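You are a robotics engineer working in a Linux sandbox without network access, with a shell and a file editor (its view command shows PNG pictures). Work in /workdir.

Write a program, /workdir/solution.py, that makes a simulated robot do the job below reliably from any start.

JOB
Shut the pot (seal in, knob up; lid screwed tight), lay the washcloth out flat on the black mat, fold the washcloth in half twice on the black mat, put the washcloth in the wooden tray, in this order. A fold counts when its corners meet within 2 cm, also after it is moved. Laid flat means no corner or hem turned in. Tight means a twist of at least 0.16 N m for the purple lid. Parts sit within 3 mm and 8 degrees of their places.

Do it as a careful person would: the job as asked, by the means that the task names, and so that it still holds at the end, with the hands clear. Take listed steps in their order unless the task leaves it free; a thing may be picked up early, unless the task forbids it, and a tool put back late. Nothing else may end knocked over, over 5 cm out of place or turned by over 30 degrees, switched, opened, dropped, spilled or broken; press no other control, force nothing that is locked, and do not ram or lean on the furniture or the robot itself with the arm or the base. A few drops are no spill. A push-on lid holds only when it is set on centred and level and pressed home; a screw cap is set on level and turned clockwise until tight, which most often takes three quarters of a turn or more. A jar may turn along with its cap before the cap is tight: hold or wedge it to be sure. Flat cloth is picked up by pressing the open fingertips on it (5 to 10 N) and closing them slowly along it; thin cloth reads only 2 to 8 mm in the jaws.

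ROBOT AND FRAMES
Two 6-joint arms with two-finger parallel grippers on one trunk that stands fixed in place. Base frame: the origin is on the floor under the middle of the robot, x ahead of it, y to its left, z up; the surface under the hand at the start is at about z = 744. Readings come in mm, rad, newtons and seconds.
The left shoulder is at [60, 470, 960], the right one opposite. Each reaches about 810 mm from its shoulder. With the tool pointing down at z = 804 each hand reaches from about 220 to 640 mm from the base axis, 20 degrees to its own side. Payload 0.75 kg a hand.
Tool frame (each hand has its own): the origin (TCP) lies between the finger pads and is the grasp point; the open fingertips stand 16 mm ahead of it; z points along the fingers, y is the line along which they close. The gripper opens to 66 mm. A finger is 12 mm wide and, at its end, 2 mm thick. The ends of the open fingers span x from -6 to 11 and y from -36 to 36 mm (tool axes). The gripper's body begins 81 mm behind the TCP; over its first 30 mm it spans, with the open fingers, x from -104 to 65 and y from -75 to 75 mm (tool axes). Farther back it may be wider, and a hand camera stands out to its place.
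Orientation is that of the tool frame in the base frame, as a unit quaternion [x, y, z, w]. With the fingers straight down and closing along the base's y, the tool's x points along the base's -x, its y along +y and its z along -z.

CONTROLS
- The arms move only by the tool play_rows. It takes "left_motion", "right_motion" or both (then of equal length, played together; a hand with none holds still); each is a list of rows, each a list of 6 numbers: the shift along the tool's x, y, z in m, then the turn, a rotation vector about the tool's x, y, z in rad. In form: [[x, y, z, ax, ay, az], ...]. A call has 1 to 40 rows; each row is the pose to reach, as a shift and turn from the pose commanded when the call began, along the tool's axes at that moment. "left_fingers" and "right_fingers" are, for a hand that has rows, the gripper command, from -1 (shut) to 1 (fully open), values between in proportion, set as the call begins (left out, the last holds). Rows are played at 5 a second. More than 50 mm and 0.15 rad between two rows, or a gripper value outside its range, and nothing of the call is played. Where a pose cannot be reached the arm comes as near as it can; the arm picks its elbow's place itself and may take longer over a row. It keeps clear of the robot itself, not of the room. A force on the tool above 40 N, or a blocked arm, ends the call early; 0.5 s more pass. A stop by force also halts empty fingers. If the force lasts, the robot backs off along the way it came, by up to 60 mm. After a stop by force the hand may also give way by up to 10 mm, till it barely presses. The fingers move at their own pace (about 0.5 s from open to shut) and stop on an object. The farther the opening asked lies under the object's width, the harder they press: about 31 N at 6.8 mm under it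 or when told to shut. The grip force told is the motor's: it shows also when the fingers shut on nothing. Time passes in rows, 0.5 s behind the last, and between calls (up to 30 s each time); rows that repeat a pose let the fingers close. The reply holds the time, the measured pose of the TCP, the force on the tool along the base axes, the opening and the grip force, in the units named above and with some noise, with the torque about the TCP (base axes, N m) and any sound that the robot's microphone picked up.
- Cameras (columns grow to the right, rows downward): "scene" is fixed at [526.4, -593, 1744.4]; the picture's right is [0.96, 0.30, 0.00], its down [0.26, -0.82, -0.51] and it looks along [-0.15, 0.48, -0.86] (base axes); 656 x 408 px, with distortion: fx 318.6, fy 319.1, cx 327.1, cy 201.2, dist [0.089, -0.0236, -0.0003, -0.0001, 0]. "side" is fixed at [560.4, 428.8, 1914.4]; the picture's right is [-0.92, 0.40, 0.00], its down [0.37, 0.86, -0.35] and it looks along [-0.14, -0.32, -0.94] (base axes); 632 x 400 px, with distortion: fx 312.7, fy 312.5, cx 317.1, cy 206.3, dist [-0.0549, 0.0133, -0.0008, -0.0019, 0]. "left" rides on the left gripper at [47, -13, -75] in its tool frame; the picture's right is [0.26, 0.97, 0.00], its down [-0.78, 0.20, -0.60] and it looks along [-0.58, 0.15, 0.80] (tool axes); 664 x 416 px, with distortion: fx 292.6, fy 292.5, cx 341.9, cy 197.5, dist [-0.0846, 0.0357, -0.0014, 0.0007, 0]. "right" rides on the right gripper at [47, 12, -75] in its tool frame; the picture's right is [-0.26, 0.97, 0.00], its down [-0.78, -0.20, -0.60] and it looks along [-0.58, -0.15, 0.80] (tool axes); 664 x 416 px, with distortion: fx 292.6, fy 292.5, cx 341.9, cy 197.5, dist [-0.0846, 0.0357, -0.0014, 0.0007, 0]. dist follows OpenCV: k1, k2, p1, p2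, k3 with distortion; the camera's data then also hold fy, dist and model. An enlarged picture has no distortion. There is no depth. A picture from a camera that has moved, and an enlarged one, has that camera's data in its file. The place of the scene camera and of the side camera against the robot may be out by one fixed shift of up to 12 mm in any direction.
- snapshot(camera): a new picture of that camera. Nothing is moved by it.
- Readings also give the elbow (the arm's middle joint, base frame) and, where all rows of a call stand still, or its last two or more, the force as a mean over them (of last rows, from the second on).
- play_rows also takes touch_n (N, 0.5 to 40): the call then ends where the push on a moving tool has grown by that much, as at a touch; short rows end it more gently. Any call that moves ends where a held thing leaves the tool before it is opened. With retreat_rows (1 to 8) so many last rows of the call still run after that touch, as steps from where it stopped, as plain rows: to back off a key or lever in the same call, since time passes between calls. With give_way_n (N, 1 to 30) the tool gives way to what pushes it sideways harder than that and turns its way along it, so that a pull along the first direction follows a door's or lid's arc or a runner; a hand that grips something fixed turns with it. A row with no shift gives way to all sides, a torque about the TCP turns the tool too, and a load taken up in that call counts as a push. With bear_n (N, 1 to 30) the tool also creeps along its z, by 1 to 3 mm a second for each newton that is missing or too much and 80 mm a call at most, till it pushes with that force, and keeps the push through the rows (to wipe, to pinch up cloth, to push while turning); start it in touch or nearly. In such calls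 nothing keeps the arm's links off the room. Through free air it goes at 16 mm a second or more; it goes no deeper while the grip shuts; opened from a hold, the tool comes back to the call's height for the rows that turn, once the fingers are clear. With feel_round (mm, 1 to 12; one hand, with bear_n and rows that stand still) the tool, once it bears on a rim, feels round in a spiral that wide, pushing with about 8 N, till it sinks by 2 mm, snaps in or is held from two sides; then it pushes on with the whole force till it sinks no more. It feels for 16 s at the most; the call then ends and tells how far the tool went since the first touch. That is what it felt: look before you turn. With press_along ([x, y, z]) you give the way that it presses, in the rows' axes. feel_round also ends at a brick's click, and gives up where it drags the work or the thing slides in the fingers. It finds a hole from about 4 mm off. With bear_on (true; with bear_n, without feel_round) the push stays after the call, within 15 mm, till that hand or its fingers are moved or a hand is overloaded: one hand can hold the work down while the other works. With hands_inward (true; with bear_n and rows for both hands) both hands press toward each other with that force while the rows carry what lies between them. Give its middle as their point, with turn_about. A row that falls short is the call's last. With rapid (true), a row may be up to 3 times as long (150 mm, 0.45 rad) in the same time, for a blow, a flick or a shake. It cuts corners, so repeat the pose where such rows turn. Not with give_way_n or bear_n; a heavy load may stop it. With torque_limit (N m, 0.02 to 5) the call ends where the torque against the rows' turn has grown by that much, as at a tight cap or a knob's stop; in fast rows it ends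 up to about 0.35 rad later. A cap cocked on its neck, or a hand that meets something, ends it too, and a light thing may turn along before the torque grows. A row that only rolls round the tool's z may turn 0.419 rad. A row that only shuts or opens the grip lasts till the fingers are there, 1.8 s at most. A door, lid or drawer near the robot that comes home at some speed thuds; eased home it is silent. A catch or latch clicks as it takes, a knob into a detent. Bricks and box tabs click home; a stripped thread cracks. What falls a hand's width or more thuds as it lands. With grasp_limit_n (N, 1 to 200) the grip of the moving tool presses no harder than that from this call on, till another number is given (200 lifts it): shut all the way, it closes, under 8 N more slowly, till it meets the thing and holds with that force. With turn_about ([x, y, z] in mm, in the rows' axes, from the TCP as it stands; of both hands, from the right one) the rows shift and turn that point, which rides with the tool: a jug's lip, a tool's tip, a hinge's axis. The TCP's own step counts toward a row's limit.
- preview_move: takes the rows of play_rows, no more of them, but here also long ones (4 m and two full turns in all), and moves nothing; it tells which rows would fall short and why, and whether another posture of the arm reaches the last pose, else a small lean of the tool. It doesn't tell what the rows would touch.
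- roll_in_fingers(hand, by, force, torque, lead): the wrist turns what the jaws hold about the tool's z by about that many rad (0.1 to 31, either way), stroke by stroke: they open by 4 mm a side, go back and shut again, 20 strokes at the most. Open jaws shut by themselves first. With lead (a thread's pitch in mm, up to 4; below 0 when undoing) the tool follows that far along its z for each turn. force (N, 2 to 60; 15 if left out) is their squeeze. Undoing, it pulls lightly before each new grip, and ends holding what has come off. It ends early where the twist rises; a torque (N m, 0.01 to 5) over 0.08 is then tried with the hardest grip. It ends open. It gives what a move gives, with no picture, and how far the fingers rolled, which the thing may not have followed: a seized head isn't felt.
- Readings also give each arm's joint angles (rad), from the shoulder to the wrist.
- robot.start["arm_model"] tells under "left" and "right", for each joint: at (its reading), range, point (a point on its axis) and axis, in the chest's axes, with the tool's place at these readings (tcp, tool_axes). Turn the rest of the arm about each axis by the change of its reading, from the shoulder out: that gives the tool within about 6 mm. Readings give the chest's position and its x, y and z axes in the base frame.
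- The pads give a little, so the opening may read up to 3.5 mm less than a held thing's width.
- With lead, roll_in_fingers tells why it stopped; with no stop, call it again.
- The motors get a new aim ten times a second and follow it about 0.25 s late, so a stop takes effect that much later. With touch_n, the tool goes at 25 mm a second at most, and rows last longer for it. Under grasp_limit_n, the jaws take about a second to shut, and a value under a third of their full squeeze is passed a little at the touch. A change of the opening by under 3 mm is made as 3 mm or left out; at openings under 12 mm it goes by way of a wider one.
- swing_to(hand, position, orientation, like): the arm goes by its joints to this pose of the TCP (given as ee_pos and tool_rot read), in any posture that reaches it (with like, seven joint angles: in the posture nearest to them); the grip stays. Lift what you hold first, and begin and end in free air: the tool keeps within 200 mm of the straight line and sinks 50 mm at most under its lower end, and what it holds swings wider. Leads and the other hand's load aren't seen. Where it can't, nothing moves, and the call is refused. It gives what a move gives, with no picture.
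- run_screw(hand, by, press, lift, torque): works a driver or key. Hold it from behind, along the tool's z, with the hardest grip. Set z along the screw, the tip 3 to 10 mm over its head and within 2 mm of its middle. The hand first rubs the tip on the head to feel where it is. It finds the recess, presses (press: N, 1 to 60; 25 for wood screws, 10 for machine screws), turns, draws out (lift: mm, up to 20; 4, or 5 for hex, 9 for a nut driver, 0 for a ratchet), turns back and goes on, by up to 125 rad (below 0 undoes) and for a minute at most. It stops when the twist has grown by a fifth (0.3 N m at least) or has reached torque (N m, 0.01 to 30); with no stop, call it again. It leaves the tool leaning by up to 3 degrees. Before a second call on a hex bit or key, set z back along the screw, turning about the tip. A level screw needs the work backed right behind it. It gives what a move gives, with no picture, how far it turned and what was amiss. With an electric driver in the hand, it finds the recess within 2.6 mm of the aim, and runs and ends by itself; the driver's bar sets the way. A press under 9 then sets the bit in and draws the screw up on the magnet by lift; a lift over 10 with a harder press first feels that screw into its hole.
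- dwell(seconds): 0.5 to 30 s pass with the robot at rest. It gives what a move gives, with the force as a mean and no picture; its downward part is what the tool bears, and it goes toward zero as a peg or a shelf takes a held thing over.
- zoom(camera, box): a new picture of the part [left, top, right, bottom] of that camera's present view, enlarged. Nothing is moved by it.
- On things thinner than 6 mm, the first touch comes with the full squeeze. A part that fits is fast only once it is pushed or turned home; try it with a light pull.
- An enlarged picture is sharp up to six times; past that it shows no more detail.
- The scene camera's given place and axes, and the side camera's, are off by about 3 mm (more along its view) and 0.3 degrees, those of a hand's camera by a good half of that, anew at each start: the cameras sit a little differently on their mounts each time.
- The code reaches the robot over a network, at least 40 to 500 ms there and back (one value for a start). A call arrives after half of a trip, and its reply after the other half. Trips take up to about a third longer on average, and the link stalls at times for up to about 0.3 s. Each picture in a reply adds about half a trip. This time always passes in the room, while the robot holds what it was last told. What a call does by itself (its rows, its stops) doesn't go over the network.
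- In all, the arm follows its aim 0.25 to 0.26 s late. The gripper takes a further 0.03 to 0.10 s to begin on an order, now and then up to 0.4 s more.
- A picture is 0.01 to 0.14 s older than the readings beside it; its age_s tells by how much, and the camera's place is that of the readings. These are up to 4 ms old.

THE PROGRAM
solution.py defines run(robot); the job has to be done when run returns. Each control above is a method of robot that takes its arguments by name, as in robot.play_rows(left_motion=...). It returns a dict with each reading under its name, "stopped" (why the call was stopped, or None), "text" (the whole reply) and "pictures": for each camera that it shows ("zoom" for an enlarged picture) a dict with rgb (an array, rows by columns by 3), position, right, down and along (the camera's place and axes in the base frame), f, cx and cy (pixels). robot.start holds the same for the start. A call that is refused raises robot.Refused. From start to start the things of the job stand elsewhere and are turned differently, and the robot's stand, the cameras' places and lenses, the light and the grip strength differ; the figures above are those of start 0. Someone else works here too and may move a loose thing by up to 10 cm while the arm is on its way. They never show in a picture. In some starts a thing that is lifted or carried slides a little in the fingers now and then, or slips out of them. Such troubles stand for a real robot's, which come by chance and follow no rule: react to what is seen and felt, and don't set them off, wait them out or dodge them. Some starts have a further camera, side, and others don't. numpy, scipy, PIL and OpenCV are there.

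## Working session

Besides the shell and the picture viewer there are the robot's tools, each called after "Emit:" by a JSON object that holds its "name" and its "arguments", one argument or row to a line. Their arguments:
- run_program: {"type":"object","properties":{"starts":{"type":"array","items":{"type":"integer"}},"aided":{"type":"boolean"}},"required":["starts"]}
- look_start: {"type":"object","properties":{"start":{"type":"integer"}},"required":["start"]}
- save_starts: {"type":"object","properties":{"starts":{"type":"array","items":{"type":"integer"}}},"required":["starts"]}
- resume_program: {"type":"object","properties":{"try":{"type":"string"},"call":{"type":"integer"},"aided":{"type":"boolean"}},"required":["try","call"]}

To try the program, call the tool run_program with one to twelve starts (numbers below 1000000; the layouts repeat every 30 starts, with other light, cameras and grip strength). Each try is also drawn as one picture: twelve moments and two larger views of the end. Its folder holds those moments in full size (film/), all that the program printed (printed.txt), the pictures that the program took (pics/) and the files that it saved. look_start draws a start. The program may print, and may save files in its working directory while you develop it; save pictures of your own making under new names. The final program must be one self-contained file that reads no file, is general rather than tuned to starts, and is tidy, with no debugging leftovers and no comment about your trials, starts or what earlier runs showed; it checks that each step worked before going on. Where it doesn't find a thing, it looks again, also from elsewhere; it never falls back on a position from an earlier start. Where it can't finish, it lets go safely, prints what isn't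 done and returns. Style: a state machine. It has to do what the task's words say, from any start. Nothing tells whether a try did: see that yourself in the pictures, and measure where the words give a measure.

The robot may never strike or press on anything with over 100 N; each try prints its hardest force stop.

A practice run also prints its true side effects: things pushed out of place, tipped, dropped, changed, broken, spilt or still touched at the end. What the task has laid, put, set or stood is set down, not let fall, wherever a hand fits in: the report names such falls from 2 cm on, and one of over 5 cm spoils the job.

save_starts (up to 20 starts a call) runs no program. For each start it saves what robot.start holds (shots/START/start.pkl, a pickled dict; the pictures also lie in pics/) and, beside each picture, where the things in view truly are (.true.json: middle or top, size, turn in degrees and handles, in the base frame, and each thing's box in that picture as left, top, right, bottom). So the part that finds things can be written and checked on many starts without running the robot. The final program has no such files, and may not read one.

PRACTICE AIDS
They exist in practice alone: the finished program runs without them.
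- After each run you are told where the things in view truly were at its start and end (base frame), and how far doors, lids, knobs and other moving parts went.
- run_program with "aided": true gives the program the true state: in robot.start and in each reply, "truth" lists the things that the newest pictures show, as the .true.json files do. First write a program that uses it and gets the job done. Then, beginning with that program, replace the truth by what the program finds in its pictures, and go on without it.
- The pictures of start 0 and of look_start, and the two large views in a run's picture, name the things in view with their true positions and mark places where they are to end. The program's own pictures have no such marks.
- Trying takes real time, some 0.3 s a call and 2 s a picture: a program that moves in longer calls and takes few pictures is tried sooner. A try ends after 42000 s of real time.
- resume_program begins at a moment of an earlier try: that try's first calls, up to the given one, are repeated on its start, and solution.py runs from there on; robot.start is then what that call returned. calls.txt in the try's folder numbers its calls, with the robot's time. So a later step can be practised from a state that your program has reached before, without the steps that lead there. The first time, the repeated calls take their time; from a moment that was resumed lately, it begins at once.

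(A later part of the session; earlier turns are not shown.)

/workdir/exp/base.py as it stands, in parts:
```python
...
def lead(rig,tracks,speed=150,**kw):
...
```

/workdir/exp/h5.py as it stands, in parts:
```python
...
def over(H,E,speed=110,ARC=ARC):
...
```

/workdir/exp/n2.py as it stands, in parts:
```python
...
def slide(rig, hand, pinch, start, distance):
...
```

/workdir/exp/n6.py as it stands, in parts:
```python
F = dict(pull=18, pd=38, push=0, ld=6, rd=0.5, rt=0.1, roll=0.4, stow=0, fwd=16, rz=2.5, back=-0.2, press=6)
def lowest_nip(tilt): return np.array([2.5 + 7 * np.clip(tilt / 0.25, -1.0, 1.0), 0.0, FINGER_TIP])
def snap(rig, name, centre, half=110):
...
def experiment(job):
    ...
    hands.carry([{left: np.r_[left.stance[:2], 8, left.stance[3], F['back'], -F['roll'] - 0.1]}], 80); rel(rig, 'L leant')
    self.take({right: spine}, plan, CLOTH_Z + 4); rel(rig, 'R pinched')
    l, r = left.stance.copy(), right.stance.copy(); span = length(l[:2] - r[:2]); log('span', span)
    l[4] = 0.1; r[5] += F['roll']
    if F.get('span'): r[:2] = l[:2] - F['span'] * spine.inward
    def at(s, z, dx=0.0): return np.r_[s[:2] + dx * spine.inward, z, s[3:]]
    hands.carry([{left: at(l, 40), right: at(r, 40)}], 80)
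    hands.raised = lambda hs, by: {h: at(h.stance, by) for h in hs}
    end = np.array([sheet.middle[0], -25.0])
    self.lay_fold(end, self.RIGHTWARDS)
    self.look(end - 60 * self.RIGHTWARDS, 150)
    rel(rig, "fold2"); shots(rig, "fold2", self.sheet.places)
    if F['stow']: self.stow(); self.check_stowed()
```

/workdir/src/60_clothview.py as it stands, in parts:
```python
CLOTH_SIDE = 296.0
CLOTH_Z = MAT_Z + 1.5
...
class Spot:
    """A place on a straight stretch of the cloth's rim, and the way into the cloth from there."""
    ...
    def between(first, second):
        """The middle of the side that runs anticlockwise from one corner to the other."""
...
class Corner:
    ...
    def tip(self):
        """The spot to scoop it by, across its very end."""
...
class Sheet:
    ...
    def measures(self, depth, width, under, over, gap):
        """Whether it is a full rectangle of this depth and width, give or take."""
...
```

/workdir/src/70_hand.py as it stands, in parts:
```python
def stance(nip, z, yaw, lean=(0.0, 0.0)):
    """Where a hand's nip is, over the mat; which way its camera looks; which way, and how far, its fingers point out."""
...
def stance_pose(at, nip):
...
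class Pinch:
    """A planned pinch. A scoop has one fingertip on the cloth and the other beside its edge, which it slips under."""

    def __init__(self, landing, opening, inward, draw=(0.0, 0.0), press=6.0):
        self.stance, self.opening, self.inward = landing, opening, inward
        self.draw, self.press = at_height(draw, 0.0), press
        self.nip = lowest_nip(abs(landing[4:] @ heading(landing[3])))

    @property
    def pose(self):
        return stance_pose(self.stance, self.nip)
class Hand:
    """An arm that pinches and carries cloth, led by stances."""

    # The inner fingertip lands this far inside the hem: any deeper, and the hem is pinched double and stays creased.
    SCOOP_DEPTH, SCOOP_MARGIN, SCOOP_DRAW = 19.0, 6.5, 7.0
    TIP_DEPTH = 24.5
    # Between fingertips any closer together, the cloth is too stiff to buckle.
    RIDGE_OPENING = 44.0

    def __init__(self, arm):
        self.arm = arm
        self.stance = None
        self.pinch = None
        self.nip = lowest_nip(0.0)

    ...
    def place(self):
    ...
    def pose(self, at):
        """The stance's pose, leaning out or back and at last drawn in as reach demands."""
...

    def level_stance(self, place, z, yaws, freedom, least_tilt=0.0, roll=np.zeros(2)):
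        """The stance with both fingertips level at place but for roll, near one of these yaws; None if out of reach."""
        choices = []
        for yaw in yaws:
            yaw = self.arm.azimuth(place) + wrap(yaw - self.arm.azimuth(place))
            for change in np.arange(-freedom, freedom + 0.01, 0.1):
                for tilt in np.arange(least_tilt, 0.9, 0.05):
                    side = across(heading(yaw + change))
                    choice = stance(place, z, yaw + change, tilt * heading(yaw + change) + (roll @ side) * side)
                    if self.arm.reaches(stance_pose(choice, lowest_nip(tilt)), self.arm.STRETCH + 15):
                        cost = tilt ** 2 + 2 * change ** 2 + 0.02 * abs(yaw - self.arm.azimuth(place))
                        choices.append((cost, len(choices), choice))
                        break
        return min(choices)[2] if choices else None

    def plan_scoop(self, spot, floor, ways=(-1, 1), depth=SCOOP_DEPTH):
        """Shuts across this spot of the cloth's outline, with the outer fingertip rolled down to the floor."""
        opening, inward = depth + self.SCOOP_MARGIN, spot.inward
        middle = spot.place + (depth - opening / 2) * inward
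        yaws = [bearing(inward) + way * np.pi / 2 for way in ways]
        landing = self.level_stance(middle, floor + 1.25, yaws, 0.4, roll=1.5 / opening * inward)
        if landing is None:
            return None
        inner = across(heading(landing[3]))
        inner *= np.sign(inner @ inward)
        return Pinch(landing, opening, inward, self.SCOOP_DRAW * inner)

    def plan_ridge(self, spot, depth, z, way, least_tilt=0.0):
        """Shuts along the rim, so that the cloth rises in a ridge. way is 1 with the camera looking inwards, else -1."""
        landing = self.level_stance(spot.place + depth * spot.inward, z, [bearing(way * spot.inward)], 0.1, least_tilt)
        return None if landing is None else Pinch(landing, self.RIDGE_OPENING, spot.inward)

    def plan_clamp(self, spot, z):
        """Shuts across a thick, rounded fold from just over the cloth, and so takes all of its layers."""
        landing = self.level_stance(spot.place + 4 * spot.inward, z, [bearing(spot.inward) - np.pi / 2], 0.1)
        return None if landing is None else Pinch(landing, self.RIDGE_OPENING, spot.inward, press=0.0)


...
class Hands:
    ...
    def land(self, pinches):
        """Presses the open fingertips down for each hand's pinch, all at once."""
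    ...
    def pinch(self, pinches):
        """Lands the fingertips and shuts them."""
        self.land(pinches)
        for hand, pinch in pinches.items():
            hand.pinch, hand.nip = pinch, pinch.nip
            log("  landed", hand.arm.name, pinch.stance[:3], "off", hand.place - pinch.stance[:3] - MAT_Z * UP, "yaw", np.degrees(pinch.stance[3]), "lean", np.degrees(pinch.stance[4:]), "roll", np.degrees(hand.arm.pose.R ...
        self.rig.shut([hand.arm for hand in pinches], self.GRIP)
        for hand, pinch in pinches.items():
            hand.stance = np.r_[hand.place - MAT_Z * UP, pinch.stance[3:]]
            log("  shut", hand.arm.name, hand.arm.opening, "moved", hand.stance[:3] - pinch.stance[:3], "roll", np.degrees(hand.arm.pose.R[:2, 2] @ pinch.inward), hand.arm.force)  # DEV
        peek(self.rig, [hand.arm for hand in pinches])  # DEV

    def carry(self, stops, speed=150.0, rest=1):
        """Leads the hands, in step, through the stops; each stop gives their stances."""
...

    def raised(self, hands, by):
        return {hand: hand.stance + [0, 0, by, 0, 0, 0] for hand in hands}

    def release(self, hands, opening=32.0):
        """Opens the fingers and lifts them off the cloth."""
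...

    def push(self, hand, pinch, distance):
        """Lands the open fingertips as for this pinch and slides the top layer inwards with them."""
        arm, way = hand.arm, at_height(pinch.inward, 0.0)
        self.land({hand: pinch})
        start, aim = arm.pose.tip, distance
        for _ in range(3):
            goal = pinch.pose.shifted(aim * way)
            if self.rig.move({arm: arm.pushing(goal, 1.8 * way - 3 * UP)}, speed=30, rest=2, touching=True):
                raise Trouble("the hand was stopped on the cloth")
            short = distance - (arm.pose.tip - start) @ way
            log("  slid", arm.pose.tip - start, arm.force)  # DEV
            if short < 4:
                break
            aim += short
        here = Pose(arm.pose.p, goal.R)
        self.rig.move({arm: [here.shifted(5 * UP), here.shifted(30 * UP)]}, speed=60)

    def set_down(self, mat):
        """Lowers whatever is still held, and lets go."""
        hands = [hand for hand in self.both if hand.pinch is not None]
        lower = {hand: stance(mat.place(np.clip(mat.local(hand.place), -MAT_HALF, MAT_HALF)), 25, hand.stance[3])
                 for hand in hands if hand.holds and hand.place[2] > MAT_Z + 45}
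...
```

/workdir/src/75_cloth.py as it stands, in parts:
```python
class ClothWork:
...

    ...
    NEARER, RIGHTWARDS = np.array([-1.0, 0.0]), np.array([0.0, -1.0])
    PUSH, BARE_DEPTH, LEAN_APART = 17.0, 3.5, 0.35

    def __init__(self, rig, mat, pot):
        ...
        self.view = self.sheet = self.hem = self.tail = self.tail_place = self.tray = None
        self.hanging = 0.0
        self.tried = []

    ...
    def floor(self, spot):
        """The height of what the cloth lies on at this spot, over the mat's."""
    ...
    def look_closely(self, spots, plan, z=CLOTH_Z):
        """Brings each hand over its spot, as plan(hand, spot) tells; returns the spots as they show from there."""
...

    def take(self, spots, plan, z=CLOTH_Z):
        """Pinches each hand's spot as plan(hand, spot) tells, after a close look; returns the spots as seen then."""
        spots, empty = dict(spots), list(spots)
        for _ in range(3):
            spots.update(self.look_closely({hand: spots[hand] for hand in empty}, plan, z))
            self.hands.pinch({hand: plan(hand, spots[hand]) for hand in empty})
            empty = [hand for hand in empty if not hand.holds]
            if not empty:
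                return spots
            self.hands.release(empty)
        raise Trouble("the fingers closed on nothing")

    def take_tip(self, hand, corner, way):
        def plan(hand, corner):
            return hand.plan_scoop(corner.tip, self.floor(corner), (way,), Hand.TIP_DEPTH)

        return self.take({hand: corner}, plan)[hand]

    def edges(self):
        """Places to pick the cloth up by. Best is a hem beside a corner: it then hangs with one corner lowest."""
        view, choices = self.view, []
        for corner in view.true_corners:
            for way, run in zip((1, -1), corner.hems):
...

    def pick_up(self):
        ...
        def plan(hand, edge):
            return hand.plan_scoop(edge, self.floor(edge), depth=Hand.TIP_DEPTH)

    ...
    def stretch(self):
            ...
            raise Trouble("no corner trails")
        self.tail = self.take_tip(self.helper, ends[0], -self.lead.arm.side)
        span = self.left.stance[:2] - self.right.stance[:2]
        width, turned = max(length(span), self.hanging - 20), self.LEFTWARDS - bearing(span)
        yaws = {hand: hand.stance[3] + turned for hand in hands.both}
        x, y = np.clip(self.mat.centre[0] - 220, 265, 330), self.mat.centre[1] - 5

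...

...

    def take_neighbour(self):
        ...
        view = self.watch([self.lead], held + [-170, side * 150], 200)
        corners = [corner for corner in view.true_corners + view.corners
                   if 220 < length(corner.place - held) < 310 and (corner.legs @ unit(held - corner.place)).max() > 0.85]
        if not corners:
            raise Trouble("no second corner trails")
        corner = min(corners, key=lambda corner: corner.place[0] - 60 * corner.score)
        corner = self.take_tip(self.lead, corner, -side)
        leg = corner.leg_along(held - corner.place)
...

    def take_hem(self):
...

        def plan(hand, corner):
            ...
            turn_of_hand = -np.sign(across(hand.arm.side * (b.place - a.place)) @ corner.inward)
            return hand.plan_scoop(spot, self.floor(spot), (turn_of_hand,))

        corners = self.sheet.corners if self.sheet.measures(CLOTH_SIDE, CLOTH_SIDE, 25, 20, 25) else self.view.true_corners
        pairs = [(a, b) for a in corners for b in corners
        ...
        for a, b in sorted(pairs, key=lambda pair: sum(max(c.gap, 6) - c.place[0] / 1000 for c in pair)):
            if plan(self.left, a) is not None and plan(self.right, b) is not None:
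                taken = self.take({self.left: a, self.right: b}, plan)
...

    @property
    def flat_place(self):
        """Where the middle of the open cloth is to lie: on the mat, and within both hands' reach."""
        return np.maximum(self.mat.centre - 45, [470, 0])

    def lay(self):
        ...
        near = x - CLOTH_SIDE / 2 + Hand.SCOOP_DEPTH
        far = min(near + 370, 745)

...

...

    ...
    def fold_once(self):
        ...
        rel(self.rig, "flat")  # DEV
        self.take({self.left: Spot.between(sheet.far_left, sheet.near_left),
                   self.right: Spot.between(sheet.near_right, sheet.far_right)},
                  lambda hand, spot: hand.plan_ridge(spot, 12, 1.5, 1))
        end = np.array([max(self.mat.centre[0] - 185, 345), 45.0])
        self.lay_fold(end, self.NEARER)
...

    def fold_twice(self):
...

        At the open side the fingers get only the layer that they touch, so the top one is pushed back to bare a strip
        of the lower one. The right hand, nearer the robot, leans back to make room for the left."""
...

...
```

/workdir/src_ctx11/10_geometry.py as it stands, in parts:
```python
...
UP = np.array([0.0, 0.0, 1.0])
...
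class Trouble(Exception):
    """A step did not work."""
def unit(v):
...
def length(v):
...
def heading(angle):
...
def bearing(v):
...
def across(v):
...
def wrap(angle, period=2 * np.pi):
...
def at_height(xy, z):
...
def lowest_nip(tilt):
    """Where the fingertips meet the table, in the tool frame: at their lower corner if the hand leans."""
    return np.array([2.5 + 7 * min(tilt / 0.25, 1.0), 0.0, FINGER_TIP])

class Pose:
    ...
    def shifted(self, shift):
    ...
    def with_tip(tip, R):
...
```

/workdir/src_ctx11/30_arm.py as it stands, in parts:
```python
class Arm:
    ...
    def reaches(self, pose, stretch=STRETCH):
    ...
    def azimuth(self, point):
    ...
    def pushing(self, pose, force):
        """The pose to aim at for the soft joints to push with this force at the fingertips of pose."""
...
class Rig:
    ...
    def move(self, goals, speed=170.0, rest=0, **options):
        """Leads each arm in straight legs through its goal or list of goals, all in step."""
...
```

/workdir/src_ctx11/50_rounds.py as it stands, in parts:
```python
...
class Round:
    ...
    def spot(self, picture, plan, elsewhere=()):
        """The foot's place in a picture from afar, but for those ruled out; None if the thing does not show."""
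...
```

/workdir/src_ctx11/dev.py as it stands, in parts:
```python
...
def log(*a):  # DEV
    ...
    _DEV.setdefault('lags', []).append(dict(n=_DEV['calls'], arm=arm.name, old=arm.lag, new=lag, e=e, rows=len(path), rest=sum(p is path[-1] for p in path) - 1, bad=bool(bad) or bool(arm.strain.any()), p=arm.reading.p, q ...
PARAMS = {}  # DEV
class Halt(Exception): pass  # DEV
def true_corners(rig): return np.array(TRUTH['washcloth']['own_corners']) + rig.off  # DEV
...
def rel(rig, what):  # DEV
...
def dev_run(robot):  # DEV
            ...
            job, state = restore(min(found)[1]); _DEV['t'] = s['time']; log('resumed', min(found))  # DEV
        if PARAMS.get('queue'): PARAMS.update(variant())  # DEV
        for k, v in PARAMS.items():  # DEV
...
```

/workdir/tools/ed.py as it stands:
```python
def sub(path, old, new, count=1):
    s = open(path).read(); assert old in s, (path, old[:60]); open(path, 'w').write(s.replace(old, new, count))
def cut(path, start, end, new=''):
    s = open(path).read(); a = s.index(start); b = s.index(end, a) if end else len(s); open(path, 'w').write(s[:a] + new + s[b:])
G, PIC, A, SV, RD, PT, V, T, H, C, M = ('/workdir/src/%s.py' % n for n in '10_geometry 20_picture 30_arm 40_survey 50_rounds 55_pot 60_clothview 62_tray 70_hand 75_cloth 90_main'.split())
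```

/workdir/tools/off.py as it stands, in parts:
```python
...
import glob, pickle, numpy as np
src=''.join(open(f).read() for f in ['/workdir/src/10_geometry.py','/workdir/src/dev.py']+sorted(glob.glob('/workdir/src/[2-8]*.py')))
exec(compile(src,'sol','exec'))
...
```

```bash
cd /workdir && cp -r src src_ctx13 && cat > /tmp/e1.py <<'EOF'
from ed import *
sub(G, "2.5 + 7 * min(tilt / 0.25, 1.0)", "2.5 + 7 * np.clip(tilt / 0.25, -1.0, 1.0)")
cut(H, "    def __init__(self, landing, opening, inward, draw=", "    @property\n    def pose(self):\n        return stance_pose", '''    def __init__(self, landing, opening, inward, draw=(0.0, 0.0), press=6.0):
        self.stance, self.opening, self.inward = landing, opening, inward
        self.draw, self.press = at_height(draw, 0.0), press
        self.nip = lowest_nip(landing[4:] @ heading(landing[3]))
        self.slide = 0.0

''')
sub(H, "    TIP_DEPTH = 24.5\n", "    TIP_DEPTH, FULL_DEPTH = 17.0, 24.5\n")
cut(H, "    def level_stance(", "    def plan_scoop(", '''    def level_stance(self, place, z, yaws, freedom, pitch=0.0, roll=np.zeros(2)):
        """The stance with both fingertips level at place but for roll, near this pitch and one of these yaws.

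        None if it is out of reach."""
        choices = []
        for yaw in yaws:
            yaw = self.arm.azimuth(place) + wrap(yaw - self.arm.azimuth(place))
            for change in np.arange(-freedom, freedom + 0.01, 0.1):
                for tilt in sorted(np.arange(-0.6, 0.9, 0.05), key=lambda tilt: abs(tilt - pitch - 0.01)):
                    side = across(heading(yaw + change))
                    choice = stance(place, z, yaw + change, tilt * heading(yaw + change) + (roll @ side) * side)
                    if self.arm.reaches(stance_pose(choice, lowest_nip(tilt)), self.arm.STRETCH + 15):
                        cost = tilt ** 2 + 2 * change ** 2 + 0.02 * abs(yaw - self.arm.azimuth(place))
                        choices.append((cost, len(choices), choice))
                        break
        return min(choices)[2] if choices else None

''')
cut(H, "    def plan_ridge(", "    def plan_clamp(", '''    def plan_ridge(self, spot, depth, z, way, pitch=0.0):
        """Shuts along the rim, so that the cloth rises in a ridge. way is 1 with the camera looking inwards, else -1."""
        landing = self.level_stance(spot.place + depth * spot.inward, z, [bearing(way * spot.inward)], 0.1, pitch)
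        return None if landing is None else Pinch(landing, self.RIDGE_OPENING, spot.inward)

    def plan_spine(self, spot):
        """A ridge pinch squarely on a fold that has been rolled outwards: the fingertips first roll it back."""
        pinch = self.plan_ridge(spot, 0.5, 2.5, -1, -0.1)
        if pinch is not None:
            pinch.nip, pinch.slide = lowest_nip(0.0), F['slide']
            pinch.draw = at_height(F['draw'] * spot.inward, 0.0)
        return pinch

''')
sub(H, '''        self.land(pinches)
        for hand, pinch in pinches.items():
            hand.pinch, hand.nip = pinch, pinch.nip
''', '''        self.land(pinches)
        for hand, pinch in pinches.items():
            if pinch.slide:
                self.slide(hand, pinch, pinch.slide, pinch.press)
            hand.pinch, hand.nip = pinch, pinch.nip
''')
sub(H, '''    def raised(self, hands, by):
        return {hand: hand.stance + [0, 0, by, 0, 0, 0] for hand in hands}
''', '''    def raised(self, hands, z):
        return {hand: np.r_[hand.stance[:2], z, hand.stance[3:]] for hand in hands}
''')
cut(H, "    def push(self, hand", "    def set_down(", '''    def slide(self, hand, pinch, distance, press):
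        """Slides the landed fingertips inwards, and the top layer with them; they end pressing with this force."""
        arm, way = hand.arm, at_height(pinch.inward, 0.0)
        start, aim = arm.pose.tip, distance * way
        for _ in range(3):
            goal = pinch.pose.shifted(aim)
            if self.rig.move({arm: arm.pushing(goal, 2 * way - 3 * UP)}, speed=30, rest=2, touching=True):
                raise Trouble("the hand was stopped on the cloth")
            short = distance * way - at_height(arm.pose.tip - start, 0.0)
            log("  slid", arm.pose.tip - start, arm.force)  # DEV
            if length(short) < 3.5:
                break
            aim += short
        goal = Pose.with_tip(at_height(arm.pose.tip, goal.tip[2]), goal.R)
        self.rig.move({arm: arm.pushing(goal, -press * UP)}, speed=30, rest=1, touching=True)

    def pull_back(self, hand, pinch, distance):
        """Lands the open fingertips as for this pinch, slides the top layer inwards and leaves it there."""
        self.land({hand: pinch})
        self.slide(hand, pinch, distance, 0.0)
        here = Pose(hand.arm.pose.p, pinch.pose.R)
        self.rig.move({hand.arm: [here.shifted(5 * UP), here.shifted(30 * UP)]}, speed=60)

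''')
sub(C, "    PUSH, BARE_DEPTH, LEAN_APART = 17.0, 3.5, 0.35\n", "")
cut(C, "    def take(self, spots", "    def edges(self)", '''    def take(self, spots, plan, z=CLOTH_Z):
        """Pinches each hand's spot as plan(hand, spot) tells, after a close look; returns the spots as seen then."""
        spots, empty = dict(spots), list(spots)
        for self.misses in range(3):
            spots.update(self.look_closely({hand: spots[hand] for hand in empty}, plan, z))
            self.hands.pinch({hand: plan(hand, spots[hand]) for hand in empty})
            empty = [hand for hand in empty if not hand.holds]
            if not empty:
                self.misses = 0
                return spots
            self.hands.release(empty)
        self.misses = 0
        raise Trouble("the fingers closed on nothing")

    def take_tip(self, hand, corner, way):
        """Scoops a corner by as little as will hold, since a deep scoop may double its tip over."""
        def plan(hand, corner):
            return hand.plan_scoop(corner.tip, self.floor(corner), (way,), Hand.FULL_DEPTH if self.misses else Hand.TIP_DEPTH)

        return self.take({hand: corner}, plan)[hand]

''')
sub(C, "        self.hanging = 0.0\n", "        self.hanging, self.misses = 0.0, 0\n")
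sub(C, "self.floor(edge), depth=Hand.TIP_DEPTH)", "self.floor(edge), depth=Hand.FULL_DEPTH)")
sub(C, "self.take_tip(self.helper, ends[0], -self.lead.arm.side)", "self.take_tip(self.helper, ends[0], self.lead.arm.side)")
sub(C, "        yaws = {hand: hand.stance[3] + turned for hand in hands.both}\n", "        yaws = {self.lead: self.lead.stance[3] + turned, self.helper: self.helper.stance[3]}\n")
cut(C, "        corners = [corner for corner in view.true_corners + view.corners\n                   if 220 <", "        corner = self.take_tip(self.lead, corner, -side)", '''        corners = [corner for corner in view.true_corners + view.corners
                   if 190 < length(corner.place - held) < 310 and (corner.legs @ unit(held - corner.place)).max() > 0.75]
        if not corners:
            raise Trouble("no second corner trails")
        corner = min(corners, key=lambda corner: corner.place[0] - 60 * corner.score)
''')
sub(C, "            return hand.plan_scoop(spot, self.floor(spot), (turn_of_hand,))\n", "            return hand.plan_scoop(spot, self.floor(spot), (turn_of_hand,), Hand.SCOOP_DEPTH + 3 * self.misses)\n")
cut(C, "        corners = self.sheet.corners if self.sheet.measures(CLOTH_SIDE, CLOTH_SIDE, 25", "            if plan(self.left, a) is not None", '''        def cost(pair):
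            a, b = pair
            return nearness * (a.place[0] + b.place[0]) + 0.02 * (b.place[1] - a.place[1]) + sum(c.score < 0.45 for c in pair) * 3

        whole = self.sheet.measures(CLOTH_SIDE, CLOTH_SIDE, 13, 12, 25)
        nearness = 0.02 if whole and max(self.sheet.far_left.gap, self.sheet.far_right.gap) < 8 else -0.02
        corners = self.sheet.corners if self.sheet.measures(CLOTH_SIDE, CLOTH_SIDE, 25, 20, 25) else self.view.true_corners
        pairs = [(a, b) for a in corners for b in corners
                 if 235 < length(a.place - b.place) < CLOTH_SIDE + 20 and a.place[1] > b.place[1] - 20]
        for a, b in sorted(pairs, key=cost):
''')
sub(C, "far = min(near + 370, 745)", "far = min(near + 370, 735)")
sub(C, '''        self.take({self.left: Spot.between(sheet.far_left, sheet.near_left),
                   self.right: Spot.between(sheet.near_right, sheet.far_right)},
                  lambda hand, spot: hand.plan_ridge(spot, 12, 1.5, 1))
''', '''        spots = {self.left: Spot.between(sheet.far_left, sheet.near_left),
                 self.right: Spot.between(sheet.near_right, sheet.far_right)}
        self.take({hand: Spot(spot.place + F['bias'] * self.NEARER, spot.inward) for hand, spot in spots.items()},
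                  lambda hand, spot: hand.plan_ridge(spot, 12, 1.5, 1))
''')
cut(C, "        At the open side the fingers get only", "        end = np.array([sheet.middle[0], -25.0])", '''        At the open side the fingers get only the layer that they touch, so the top one is drawn back to bare a strip
        of the lower one. The hands lean apart, to have room so close together."""
        sheet, hands, left, right = self.sheet, self.hands, self.left, self.right
        edge, spine = Spot.between(sheet.far_right, sheet.far_left), Spot.between(sheet.near_left, sheet.near_right)
        hands.pull_back(left, left.plan_ridge(edge, 60, 3, -1, 0.15), F['pull'])
        rel(self.rig, "pulled")  # DEV
        self.take({left: edge}, lambda hand, spot: hand.plan_ridge(spot, F['ld'], 2, -1, 0.15), CLOTH_Z + 1)
        rel(self.rig, "L pinched")  # DEV
        hands.carry([{left: stance(left.stance, 8, left.stance[3], (-0.2, -0.5))}], 80)
        self.take({right: spine}, Hand.plan_spine, CLOTH_Z + 4)
        rel(self.rig, "R pinched")  # DEV
        hands.carry([{left: stance(left.stance, 40, left.stance[3], (0.1, -0.5)),
                      right: stance(right.stance, 40, right.stance[3], right.stance[4:] + [0.0, 0.4])}], 80)
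''')
sub('/workdir/src/dev.py', "PARAMS = {}  # DEV\n", "PARAMS = {}; F = dict(slide=11, draw=0, bias=2.5, pull=22, ld=6)  # DEV\n")
sub('/workdir/src/dev.py', "        if PARAMS.get('queue')", "        if job.cloth is not None: job.cloth.misses = 0  # DEV\n        if PARAMS.get('queue')")
EOF
PYTHONPATH=tools python3 /tmp/e1.py && ./mk 'skip_pot=1,peek=1,halt_at=("find_cloth",)' && echo ok
```

```text
ok
```

Emit:
{"name": "resume_program", "arguments": {
  "try": "099_start6",
  "call": 103,
  "aided": true
}}

```text
start 6: the program ran to its end; ended at 272 s after 70 calls; force stops 0; side effects: none; picture: runs/116_start6/film.png
truly, at the start (base frame, mm): body butter pot middle [339.0, 287.0, 766.0], turned 37.0 degrees; white seal middle [325.0, 370.0, 746.0], turned 32.0 degrees; purple lid middle [331.0, 462.0, 750.0], turned 60.0 degrees; washcloth middle [572.0, 396.0, 761.0], its own corners [[605.0, 395.0, 743.0], [622.0, 312.0, 747.0], [533.0, 378.0, 741.0], [511.0, 536.0, 752.0]], 26% lying open; black mat top [490.0, 0.0, 744.0], turned -90.0 degrees; cloth tray top [465.0, -400.0, 746.0], turned -85.0 degrees
truly, at the end (base frame, mm): body butter pot middle [339.0, 287.0, 766.0], turned 37.0 degrees; white seal middle [325.0, 370.0, 746.0], turned 32.0 degrees; purple lid middle [331.0, 462.0, 750.0], turned 60.0 degrees; washcloth middle [405.0, -400.0, 750.0], its own corners [[478.0, -457.0, 747.0], [481.0, -460.0, 749.0], [484.0, -456.0, 750.0], [478.0, -455.0, 763.0]], 26% lying open; black mat top [490.0, 0.0, 744.0], turned -90.0 degrees; cloth tray top [465.0, -400.0, 746.0], turned -85.0 degrees; wooden tray middle [465.0, -400.0, 754.0], turned -85.0 degrees
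Done.
```

```bash
cd /workdir && G='REL\|slid\|shut\|sheet' W=190 ./lg 116; ./mk 'skip_pot=1,peek=1,checkpoints=1,halt_time=480,halt_trouble=("fold_once","fold_twice","stow")'
```

```text
== runs/116_start6/
[106 174s]   slid [-18.9   1.7   0.2] [ 6.6 -5.9  2.9]
[107 175s]   slid [-20.5   1.3  -0.1] [ 6.9 -4.9  2.6]
[110 178s] REL pulled BR [475,-94,3] TR-BR [2,-8,-2] BL [461,183,15] TL-BL [9,9,-14]
[115 190s]   shut left 3.1 moved [0.9 1.4 0.3] roll -8.53 [ 2.4 -2.6 12.7]
[117 190s] REL L pinched BR [485,-82,3] TR-BR [5,1,-2] BL [468,175,15] TL-BL [11,5,-14]
[123 203s]   slid [ 8.1  2.9 -0. ] [-6.2 -8.   4.5]
[124 204s]   slid [ 8.6  2.3 -0. ] [ 1.6 11.2  2.6]
[126 208s]   shut right 2.9 moved [8.3 3.8 0.4] roll 5.51 [-1.  -1.9  7.5]
[128 208s] REL R pinched BR [480,-84,2] TR-BR [6,2,-1] BL [467,173,15] TL-BL [13,5,-14]
[132 215s] REL hang BR [471,162,48] TR-BR [9,2,-2] BL [459,188,47] TL-BL [11,-13,-5] BL-BR [-12,26,-1] ALL 31.9 xy 31.9
[139 227s] sheet [410.9  40.7] sides [148.8 138.9 150.  151.7] fill 0.993 gaps [13.1  1.1  3.4  3.1] shown 1.0 turn -1.04 scores [0.6, 0.5, -0.0, -0.2]
[140 227s] REL fold2 BR [486,90,1] TR-BR [2,0,2] BL [470,108,15] TL-BL [11,-4,-14] BL-BR [-16,18,14] ALL 28.1 xy 25.5
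[153 245s]   shut right 4.0 moved [ 0.1 -1.8 -1.7] roll -0.14 [-2.9 -4.5  2. ]
[155 245s] REL clamped BR [486,90,1] TR-BR [2,0,2] BL [471,103,16] TL-BL [10,1,-14] BL-BR [-15,13,15] ALL 25.0 xy 21.4
[164 265s] sheet [ 409.8 -413.2] sides [144.2 151.7 146.7 147. ] fill 0.976 gaps [ 2.8  1.3 12.1  4.9] shown 1.0 turn 9.47 scores [1.0, -0.0, -0.1, 1.0]
[168 268s] REL stowed BR [482,-466,3] TR-BR [3,-3,2] BL [482,-464,19] TL-BL [6,-1,-13] BL-BR [0,2,16] ALL 16.1 xy 6.1
```

Emit:
{"name": "run_program", "arguments": {
  "starts": [0,1,2,3,5,6,8,9,12,14,23,24],
  "aided": true
}}

```text
start 0: the program ran to its end; ended at 297 s after 180 calls; force stops 0; side effects: none; picture: runs/117_start0/film.png
truly, at the start (base frame, mm): body butter pot middle [329.0, 371.0, 766.0], turned -95.0 degrees; white seal middle [410.0, 619.0, 746.0], turned 43.0 degrees; purple lid middle [315.0, 464.0, 750.0], turned -130.0 degrees; washcloth middle [557.0, 480.0, 757.0], its own corners [[566.0, 472.0, 741.0], [602.0, 387.0, 741.0], [498.0, 544.0, 741.0], [534.0, 624.0, 746.0]], 30% lying open; black mat top [490.0, 50.0, 744.0], turned -90.0 degrees; cloth tray top [495.0, -363.0, 746.0], turned -90.0 degrees
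truly, at the end (base frame, mm): body butter pot middle [329.0, 371.0, 766.0], turned -95.0 degrees; white seal middle [410.0, 619.0, 746.0], turned 43.0 degrees; purple lid middle [315.0, 464.0, 750.0], turned -130.0 degrees; washcloth middle [434.0, -358.0, 752.0], its own corners [[509.0, -293.0, 749.0], [489.0, -289.0, 747.0], [496.0, -287.0, 759.0], [509.0, -285.0, 750.0]], 26% lying open; black mat top [490.0, 50.0, 744.0], turned -90.0 degrees; cloth tray top [495.0, -363.0, 746.0], turned -90.0 degrees; wooden tray middle [495.0, -363.0, 754.0], turned -90.0 degrees
stow: the folds have come apart

start 1: the program ran to its end; ended at 359 s after 221 calls; force stops 0; side effects: none; picture: runs/117_start1/film.png
truly, at the start (base frame, mm): body butter pot middle [445.0, 289.0, 766.0], turned -64.0 degrees; white seal middle [361.0, 307.0, 746.0], turned -175.0 degrees; purple lid middle [412.0, 507.0, 750.0], turned -92.0 degrees; washcloth middle [627.0, 368.0, 763.0], its own corners [[663.0, 378.0, 741.0], [699.0, 279.0, 749.0], [511.0, 372.0, 741.0], [567.0, 477.0, 741.0]], 26% lying open; black mat top [540.0, 0.0, 744.0], turned -90.0 degrees; cloth tray top [532.0, -413.0, 746.0], turned -75.0 degrees
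truly, at the end (base frame, mm): body butter pot middle [445.0, 289.0, 766.0], turned -64.0 degrees; white seal middle [361.0, 307.0, 746.0], turned -175.0 degrees; purple lid middle [412.0, 507.0, 750.0], turned -92.0 degrees; washcloth middle [515.0, -414.0, 752.0], its own corners [[576.0, -328.0, 747.0], [560.0, -335.0, 759.0], [554.0, -343.0, 754.0], [561.0, -331.0, 747.0]], 27% lying open; black mat top [540.0, 0.0, 744.0], turned -90.0 degrees; cloth tray top [532.0, -413.0, 746.0], turned -75.0 degrees; wooden tray middle [532.0, -413.0, 754.0], turned -75.0 degrees
trail: the cloth slipped or the hand was stopped
Done.

start 2: the program ran to its end; ended at 481 s after 269 calls; force stops 0; side effects: none; picture: runs/117_start2/film.png
truly, at the start (base frame, mm): body butter pot middle [317.0, 628.0, 766.0], turned -85.0 degrees; white seal middle [350.0, 352.0, 746.0], turned 7.0 degrees; purple lid middle [325.0, 471.0, 750.0], turned 90.0 degrees; washcloth middle [563.0, 427.0, 763.0], its own corners [[598.0, 436.0, 748.0], [598.0, 324.0, 752.0], [485.0, 411.0, 744.0], [493.0, 538.0, 746.0]], 24% lying open; black mat top [490.0, 50.0, 744.0], turned -90.0 degrees; cloth tray top [509.0, -322.0, 746.0], turned -94.0 degrees
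truly, at the end (base frame, mm): body butter pot middle [317.0, 628.0, 766.0], turned -85.0 degrees; white seal middle [350.0, 352.0, 746.0], turned 7.0 degrees; purple lid middle [325.0, 471.0, 750.0], turned 90.0 degrees; washcloth middle [411.0, 32.0, 751.0], its own corners [[491.0, 81.0, 745.0], [494.0, 78.0, 750.0], [484.0, 102.0, 745.0], [478.0, 100.0, 747.0]], 27% lying open; black mat top [490.0, 50.0, 744.0], turned -90.0 degrees; cloth tray top [509.0, -322.0, 746.0], turned -94.0 degrees
trail: the cloth slipped or the hand was stopped
trail: the fingers closed on nothing
trail: the fingers closed on nothing
fold_twice: the second fold is not neat

start 3: the program ran to its end; ended at 238 s after 152 calls; force stops 0; side effects: washcloth is still touched; picture: runs/117_start3/film.png
truly, at the start (base frame, mm): body butter pot middle [446.0, 355.0, 766.0], turned 69.0 degrees; white seal middle [415.0, 537.0, 746.0], turned -52.0 degrees; purple lid middle [506.0, 480.0, 751.0], turned 1.0 degrees; washcloth middle [615.0, 383.0, 757.0], its own corners [[627.0, 353.0, 745.0], [673.0, 286.0, 741.0], [544.0, 415.0, 745.0], [616.0, 527.0, 743.0]], 33% lying open; black mat top [590.0, 0.0, 744.0], turned -90.0 degrees; cloth tray top [541.0, -382.0, 746.0], turned -90.0 degrees
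truly, at the end (base frame, mm): body butter pot middle [446.0, 355.0, 766.0], turned 69.0 degrees; white seal middle [415.0, 537.0, 746.0], turned -52.0 degrees; purple lid middle [499.0, 465.0, 750.0], turned -28.0 degrees; washcloth middle [478.0, 33.0, 750.0], its own corners [[554.0, -98.0, 745.0], [543.0, -87.0, 751.0], [555.0, 155.0, 752.0], [557.0, 158.0, 745.0]], 44% lying open; black mat top [590.0, 0.0, 744.0], turned -90.0 degrees; cloth tray top [541.0, -382.0, 746.0], turned -90.0 degrees; wooden tray middle [541.0, -382.0, 754.0], turned -90.0 degrees
fold_twice: the fingers closed on nothing

start 5: the program ran to its end; ended at 312 s after 199 calls; force stops 0; side effects: none; picture: runs/117_start5/film.png
truly, at the start (base frame, mm): body butter pot middle [383.0, 323.0, 766.0], turned -111.0 degrees; white seal middle [490.0, 378.0, 746.0], turned 61.0 degrees; purple lid middle [498.0, 569.0, 750.0], turned 11.0 degrees; washcloth middle [660.0, 394.0, 758.0], its own corners [[692.0, 398.0, 742.0], [716.0, 312.0, 741.0], [614.0, 452.0, 741.0], [624.0, 522.0, 741.0]], 30% lying open; black mat top [590.0, 50.0, 744.0], turned -90.0 degrees; cloth tray top [661.0, -351.0, 746.0], turned -107.0 degrees
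truly, at the end (base frame, mm): body butter pot middle [383.0, 323.0, 766.0], turned -111.0 degrees; white seal middle [490.0, 378.0, 746.0], turned 61.0 degrees; purple lid middle [498.0, 569.0, 750.0], turned 11.0 degrees; washcloth middle [601.0, -321.0, 752.0], its own corners [[686.0, -266.0, 747.0], [669.0, -258.0, 747.0], [696.0, -315.0, 748.0], [690.0, -271.0, 747.0]], 28% lying open; black mat top [590.0, 50.0, 744.0], turned -90.0 degrees; cloth tray top [661.0, -351.0, 746.0], turned -107.0 degrees
stow: the folds have come apart

start 6: the program ran to its end; ended at 314 s after 199 calls; force stops 0; side effects: none; picture: runs/117_start6/film.png
truly, at the start (base frame, mm): body butter pot middle [339.0, 287.0, 766.0], turned 37.0 degrees; white seal middle [325.0, 370.0, 746.0], turned 32.0 degrees; purple lid middle [331.0, 462.0, 750.0], turned 60.0 degrees; washcloth middle [572.0, 396.0, 761.0], its own corners [[605.0, 395.0, 743.0], [622.0, 312.0, 747.0], [533.0, 378.0, 741.0], [511.0, 536.0, 752.0]], 26% lying open; black mat top [490.0, 0.0, 744.0], turned -90.0 degrees; cloth tray top [465.0, -400.0, 746.0], turned -85.0 degrees
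truly, at the end (base frame, mm): body butter pot middle [339.0, 287.0, 766.0], turned 37.0 degrees; white seal middle [325.0, 370.0, 746.0], turned 32.0 degrees; purple lid middle [331.0, 462.0, 750.0], turned 60.0 degrees; washcloth middle [402.0, -397.0, 751.0], its own corners [[479.0, -454.0, 760.0], [482.0, -443.0, 747.0], [483.0, -454.0, 747.0], [481.0, -443.0, 750.0]], 26% lying open; black mat top [490.0, 0.0, 744.0], turned -90.0 degrees; cloth tray top [465.0, -400.0, 746.0], turned -85.0 degrees; wooden tray middle [465.0, -400.0, 754.0], turned -85.0 degrees
Done.

start 8: the program ran to its end; ended at 276 s after 172 calls; force stops 0; side effects: none; picture: runs/117_start8/film.png
truly, at the start (base frame, mm): body butter pot middle [383.0, 267.0, 766.0], turned -100.0 degrees; white seal middle [280.0, 385.0, 746.0], turned -117.0 degrees; purple lid middle [347.0, 530.0, 750.0], turned -71.0 degrees; washcloth middle [474.0, 392.0, 758.0], its own corners [[512.0, 395.0, 743.0], [551.0, 297.0, 748.0], [422.0, 443.0, 741.0], [424.0, 530.0, 748.0]], 29% lying open; black mat top [440.0, 0.0, 744.0], turned -90.0 degrees; cloth tray top [482.0, -371.0, 746.0], turned -93.0 degrees
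truly, at the end (base frame, mm): body butter pot middle [383.0, 267.0, 766.0], turned -100.0 degrees; white seal middle [280.0, 385.0, 746.0], turned -117.0 degrees; purple lid middle [347.0, 530.0, 750.0], turned -71.0 degrees; washcloth middle [417.0, 29.0, 750.0], its own corners [[503.0, 80.0, 746.0], [491.0, 88.0, 745.0], [470.0, 103.0, 750.0], [490.0, 101.0, 748.0]], 26% lying open; black mat top [440.0, 0.0, 744.0], turned -90.0 degrees; cloth tray top [482.0, -371.0, 746.0], turned -93.0 degrees
fold_twice: the second fold is not neat

start 9: the program ran to its end; ended at 268 s after 159 calls; force stops 0; side effects: none; picture: runs/117_start9/film.png
truly, at the start (base frame, mm): body butter pot middle [306.0, 319.0, 766.0], turned -93.0 degrees; white seal middle [394.0, 351.0, 746.0], turned 6.0 degrees; purple lid middle [368.0, 487.0, 750.0], turned 169.0 degrees; washcloth middle [550.0, 413.0, 762.0], its own corners [[563.0, 410.0, 741.0], [593.0, 322.0, 746.0], [496.0, 465.0, 741.0], [568.0, 547.0, 744.0]], 24% lying open; black mat top [490.0, 50.0, 744.0], turned -90.0 degrees; cloth tray top [534.0, -301.0, 746.0], turned -90.0 degrees
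truly, at the end (base frame, mm): body butter pot middle [306.0, 319.0, 766.0], turned -93.0 degrees; white seal middle [394.0, 351.0, 746.0], turned 6.0 degrees; purple lid middle [368.0, 487.0, 750.0], turned 169.0 degrees; washcloth middle [408.0, 33.0, 750.0], its own corners [[492.0, 87.0, 747.0], [471.0, 58.0, 745.0], [464.0, 115.0, 748.0], [470.0, 111.0, 747.0]], 27% lying open; black mat top [490.0, 50.0, 744.0], turned -90.0 degrees; cloth tray top [534.0, -301.0, 746.0], turned -90.0 degrees
fold_twice: the second fold is not neat

start 12: the program ran to its end; ended at 246 s after 153 calls; force stops 0; side effects: none; picture: runs/117_start12/film.png
truly, at the start (base frame, mm): body butter pot middle [391.0, 278.0, 766.0], turned 90.0 degrees; white seal middle [386.0, 436.0, 746.0], turned -82.0 degrees; purple lid middle [470.0, 508.0, 750.0], turned -61.0 degrees; washcloth middle [575.0, 326.0, 755.0], its own corners [[622.0, 331.0, 745.0], [620.0, 248.0, 741.0], [535.0, 310.0, 741.0], [547.0, 486.0, 742.0]], 36% lying open; black mat top [540.0, 0.0, 744.0], turned -90.0 degrees; cloth tray top [584.0, -380.0, 746.0], turned -85.0 degrees
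truly, at the end (base frame, mm): body butter pot middle [391.0, 278.0, 766.0], turned 90.0 degrees; white seal middle [386.0, 436.0, 746.0], turned -82.0 degrees; purple lid middle [470.0, 508.0, 750.0], turned -61.0 degrees; washcloth middle [418.0, 29.0, 754.0], its own corners [[487.0, 85.0, 745.0], [500.0, 84.0, 750.0], [494.0, 94.0, 748.0], [465.0, 111.0, 745.0]], 26% lying open; black mat top [540.0, 0.0, 744.0], turned -90.0 degrees; cloth tray top [584.0, -380.0, 746.0], turned -85.0 degrees
fold_twice: the second fold is not neat

start 14: the program ran to its end; ended at 492 s after 316 calls; force stops 0; side effects: none; picture: runs/117_start14/film.png
truly, at the start (base frame, mm): body butter pot middle [339.0, 327.0, 766.0], turned -68.0 degrees; white seal middle [357.0, 444.0, 746.0], turned 83.0 degrees; purple lid middle [335.0, 545.0, 750.0], turned -18.0 degrees; washcloth middle [546.0, 432.0, 762.0], its own corners [[562.0, 430.0, 741.0], [601.0, 344.0, 741.0], [467.0, 466.0, 741.0], [480.0, 557.0, 742.0]], 26% lying open; black mat top [490.0, 50.0, 744.0], turned -90.0 degrees; cloth tray top [463.0, -355.0, 746.0], turned -90.0 degrees; wooden tray middle [463.0, -355.0, 754.0], turned -90.0 degrees
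truly, at the end (base frame, mm): body butter pot middle [339.0, 327.0, 766.0], turned -68.0 degrees; white seal middle [357.0, 444.0, 746.0], turned 83.0 degrees; purple lid middle [335.0, 545.0, 750.0], turned -18.0 degrees; washcloth middle [404.0, 51.0, 746.0], its own corners [[472.0, -97.0, 745.0], [468.0, 198.0, 745.0], [469.0, 200.0, 747.0], [467.0, -89.0, 762.0]], 51% lying open; black mat top [490.0, 50.0, 744.0], turned -90.0 degrees; cloth tray top [463.0, -355.0, 746.0], turned -90.0 degrees
trail: the hand did not get to the cloth
judge_cloth: the hand did not get to the cloth
judge_cloth: the hand did not get to the cloth

start 23: the program ran to its end; ended at 352 s after 194 calls; force stops 0; side effects: washcloth is still touched; picture: runs/117_start23/film.png
truly, at the start (base frame, mm): body butter pot middle [316.0, 413.0, 766.0], turned -118.0 degrees; white seal middle [238.0, 442.0, 746.0], turned -86.0 degrees; purple lid middle [277.0, 526.0, 750.0], turned -117.0 degrees; washcloth middle [508.0, 464.0, 760.0], its own corners [[530.0, 458.0, 741.0], [565.0, 387.0, 741.0], [420.0, 462.0, 742.0], [456.0, 606.0, 743.0]], 32% lying open; black mat top [440.0, 100.0, 744.0], turned -90.0 degrees; cloth tray top [457.0, -309.0, 746.0], turned -98.0 degrees; wooden tray middle [457.0, -309.0, 754.0], turned -98.0 degrees
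truly, at the end (base frame, mm): body butter pot middle [316.0, 413.0, 766.0], turned -118.0 degrees; white seal middle [238.0, 442.0, 746.0], turned -86.0 degrees; purple lid middle [277.0, 526.0, 750.0], turned -117.0 degrees; washcloth middle [413.0, 39.0, 753.0], its own corners [[491.0, -88.0, 745.0], [487.0, 166.0, 745.0], [485.0, 170.0, 746.0], [478.0, -81.0, 751.0]], 45% lying open; black mat top [440.0, 100.0, 744.0], turned -90.0 degrees; cloth tray top [457.0, -309.0, 746.0], turned -98.0 degrees; wooden tray middle [457.0, -309.0, 754.0], turned -98.0 degrees
stretch: the cloth slipped or the hand was stopped
fold_twice: the cloth slipped or the hand was stopped

start 24: the program ran to its end; ended at 264 s after 179 calls; force stops 0; side effects: none; picture: runs/117_start24/film.png
truly, at the start (base frame, mm): body butter pot middle [332.0, 393.0, 766.0], turned -32.0 degrees; white seal middle [302.0, 480.0, 746.0], turned 97.0 degrees; purple lid middle [416.0, 602.0, 750.0], turned 58.0 degrees; washcloth middle [567.0, 470.0, 764.0], its own corners [[575.0, 477.0, 741.0], [606.0, 374.0, 748.0], [503.0, 510.0, 741.0], [573.0, 600.0, 745.0]], 23% lying open; black mat top [490.0, 100.0, 744.0], turned -90.0 degrees; cloth tray top [522.0, -302.0, 746.0], turned -96.0 degrees
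truly, at the end (base frame, mm): body butter pot middle [332.0, 393.0, 766.0], turned -32.0 degrees; white seal middle [302.0, 480.0, 746.0], turned 97.0 degrees; purple lid middle [416.0, 602.0, 750.0], turned 58.0 degrees; washcloth middle [460.0, -292.0, 752.0], its own corners [[545.0, -240.0, 748.0], [517.0, -231.0, 747.0], [527.0, -228.0, 759.0], [546.0, -230.0, 749.0]], 27% lying open; black mat top [490.0, 100.0, 744.0], turned -90.0 degrees; cloth tray top [522.0, -302.0, 746.0], turned -96.0 degrees; wooden tray middle [522.0, -302.0, 754.0], turned -96.0 degrees
stow: the folds have come apart
```

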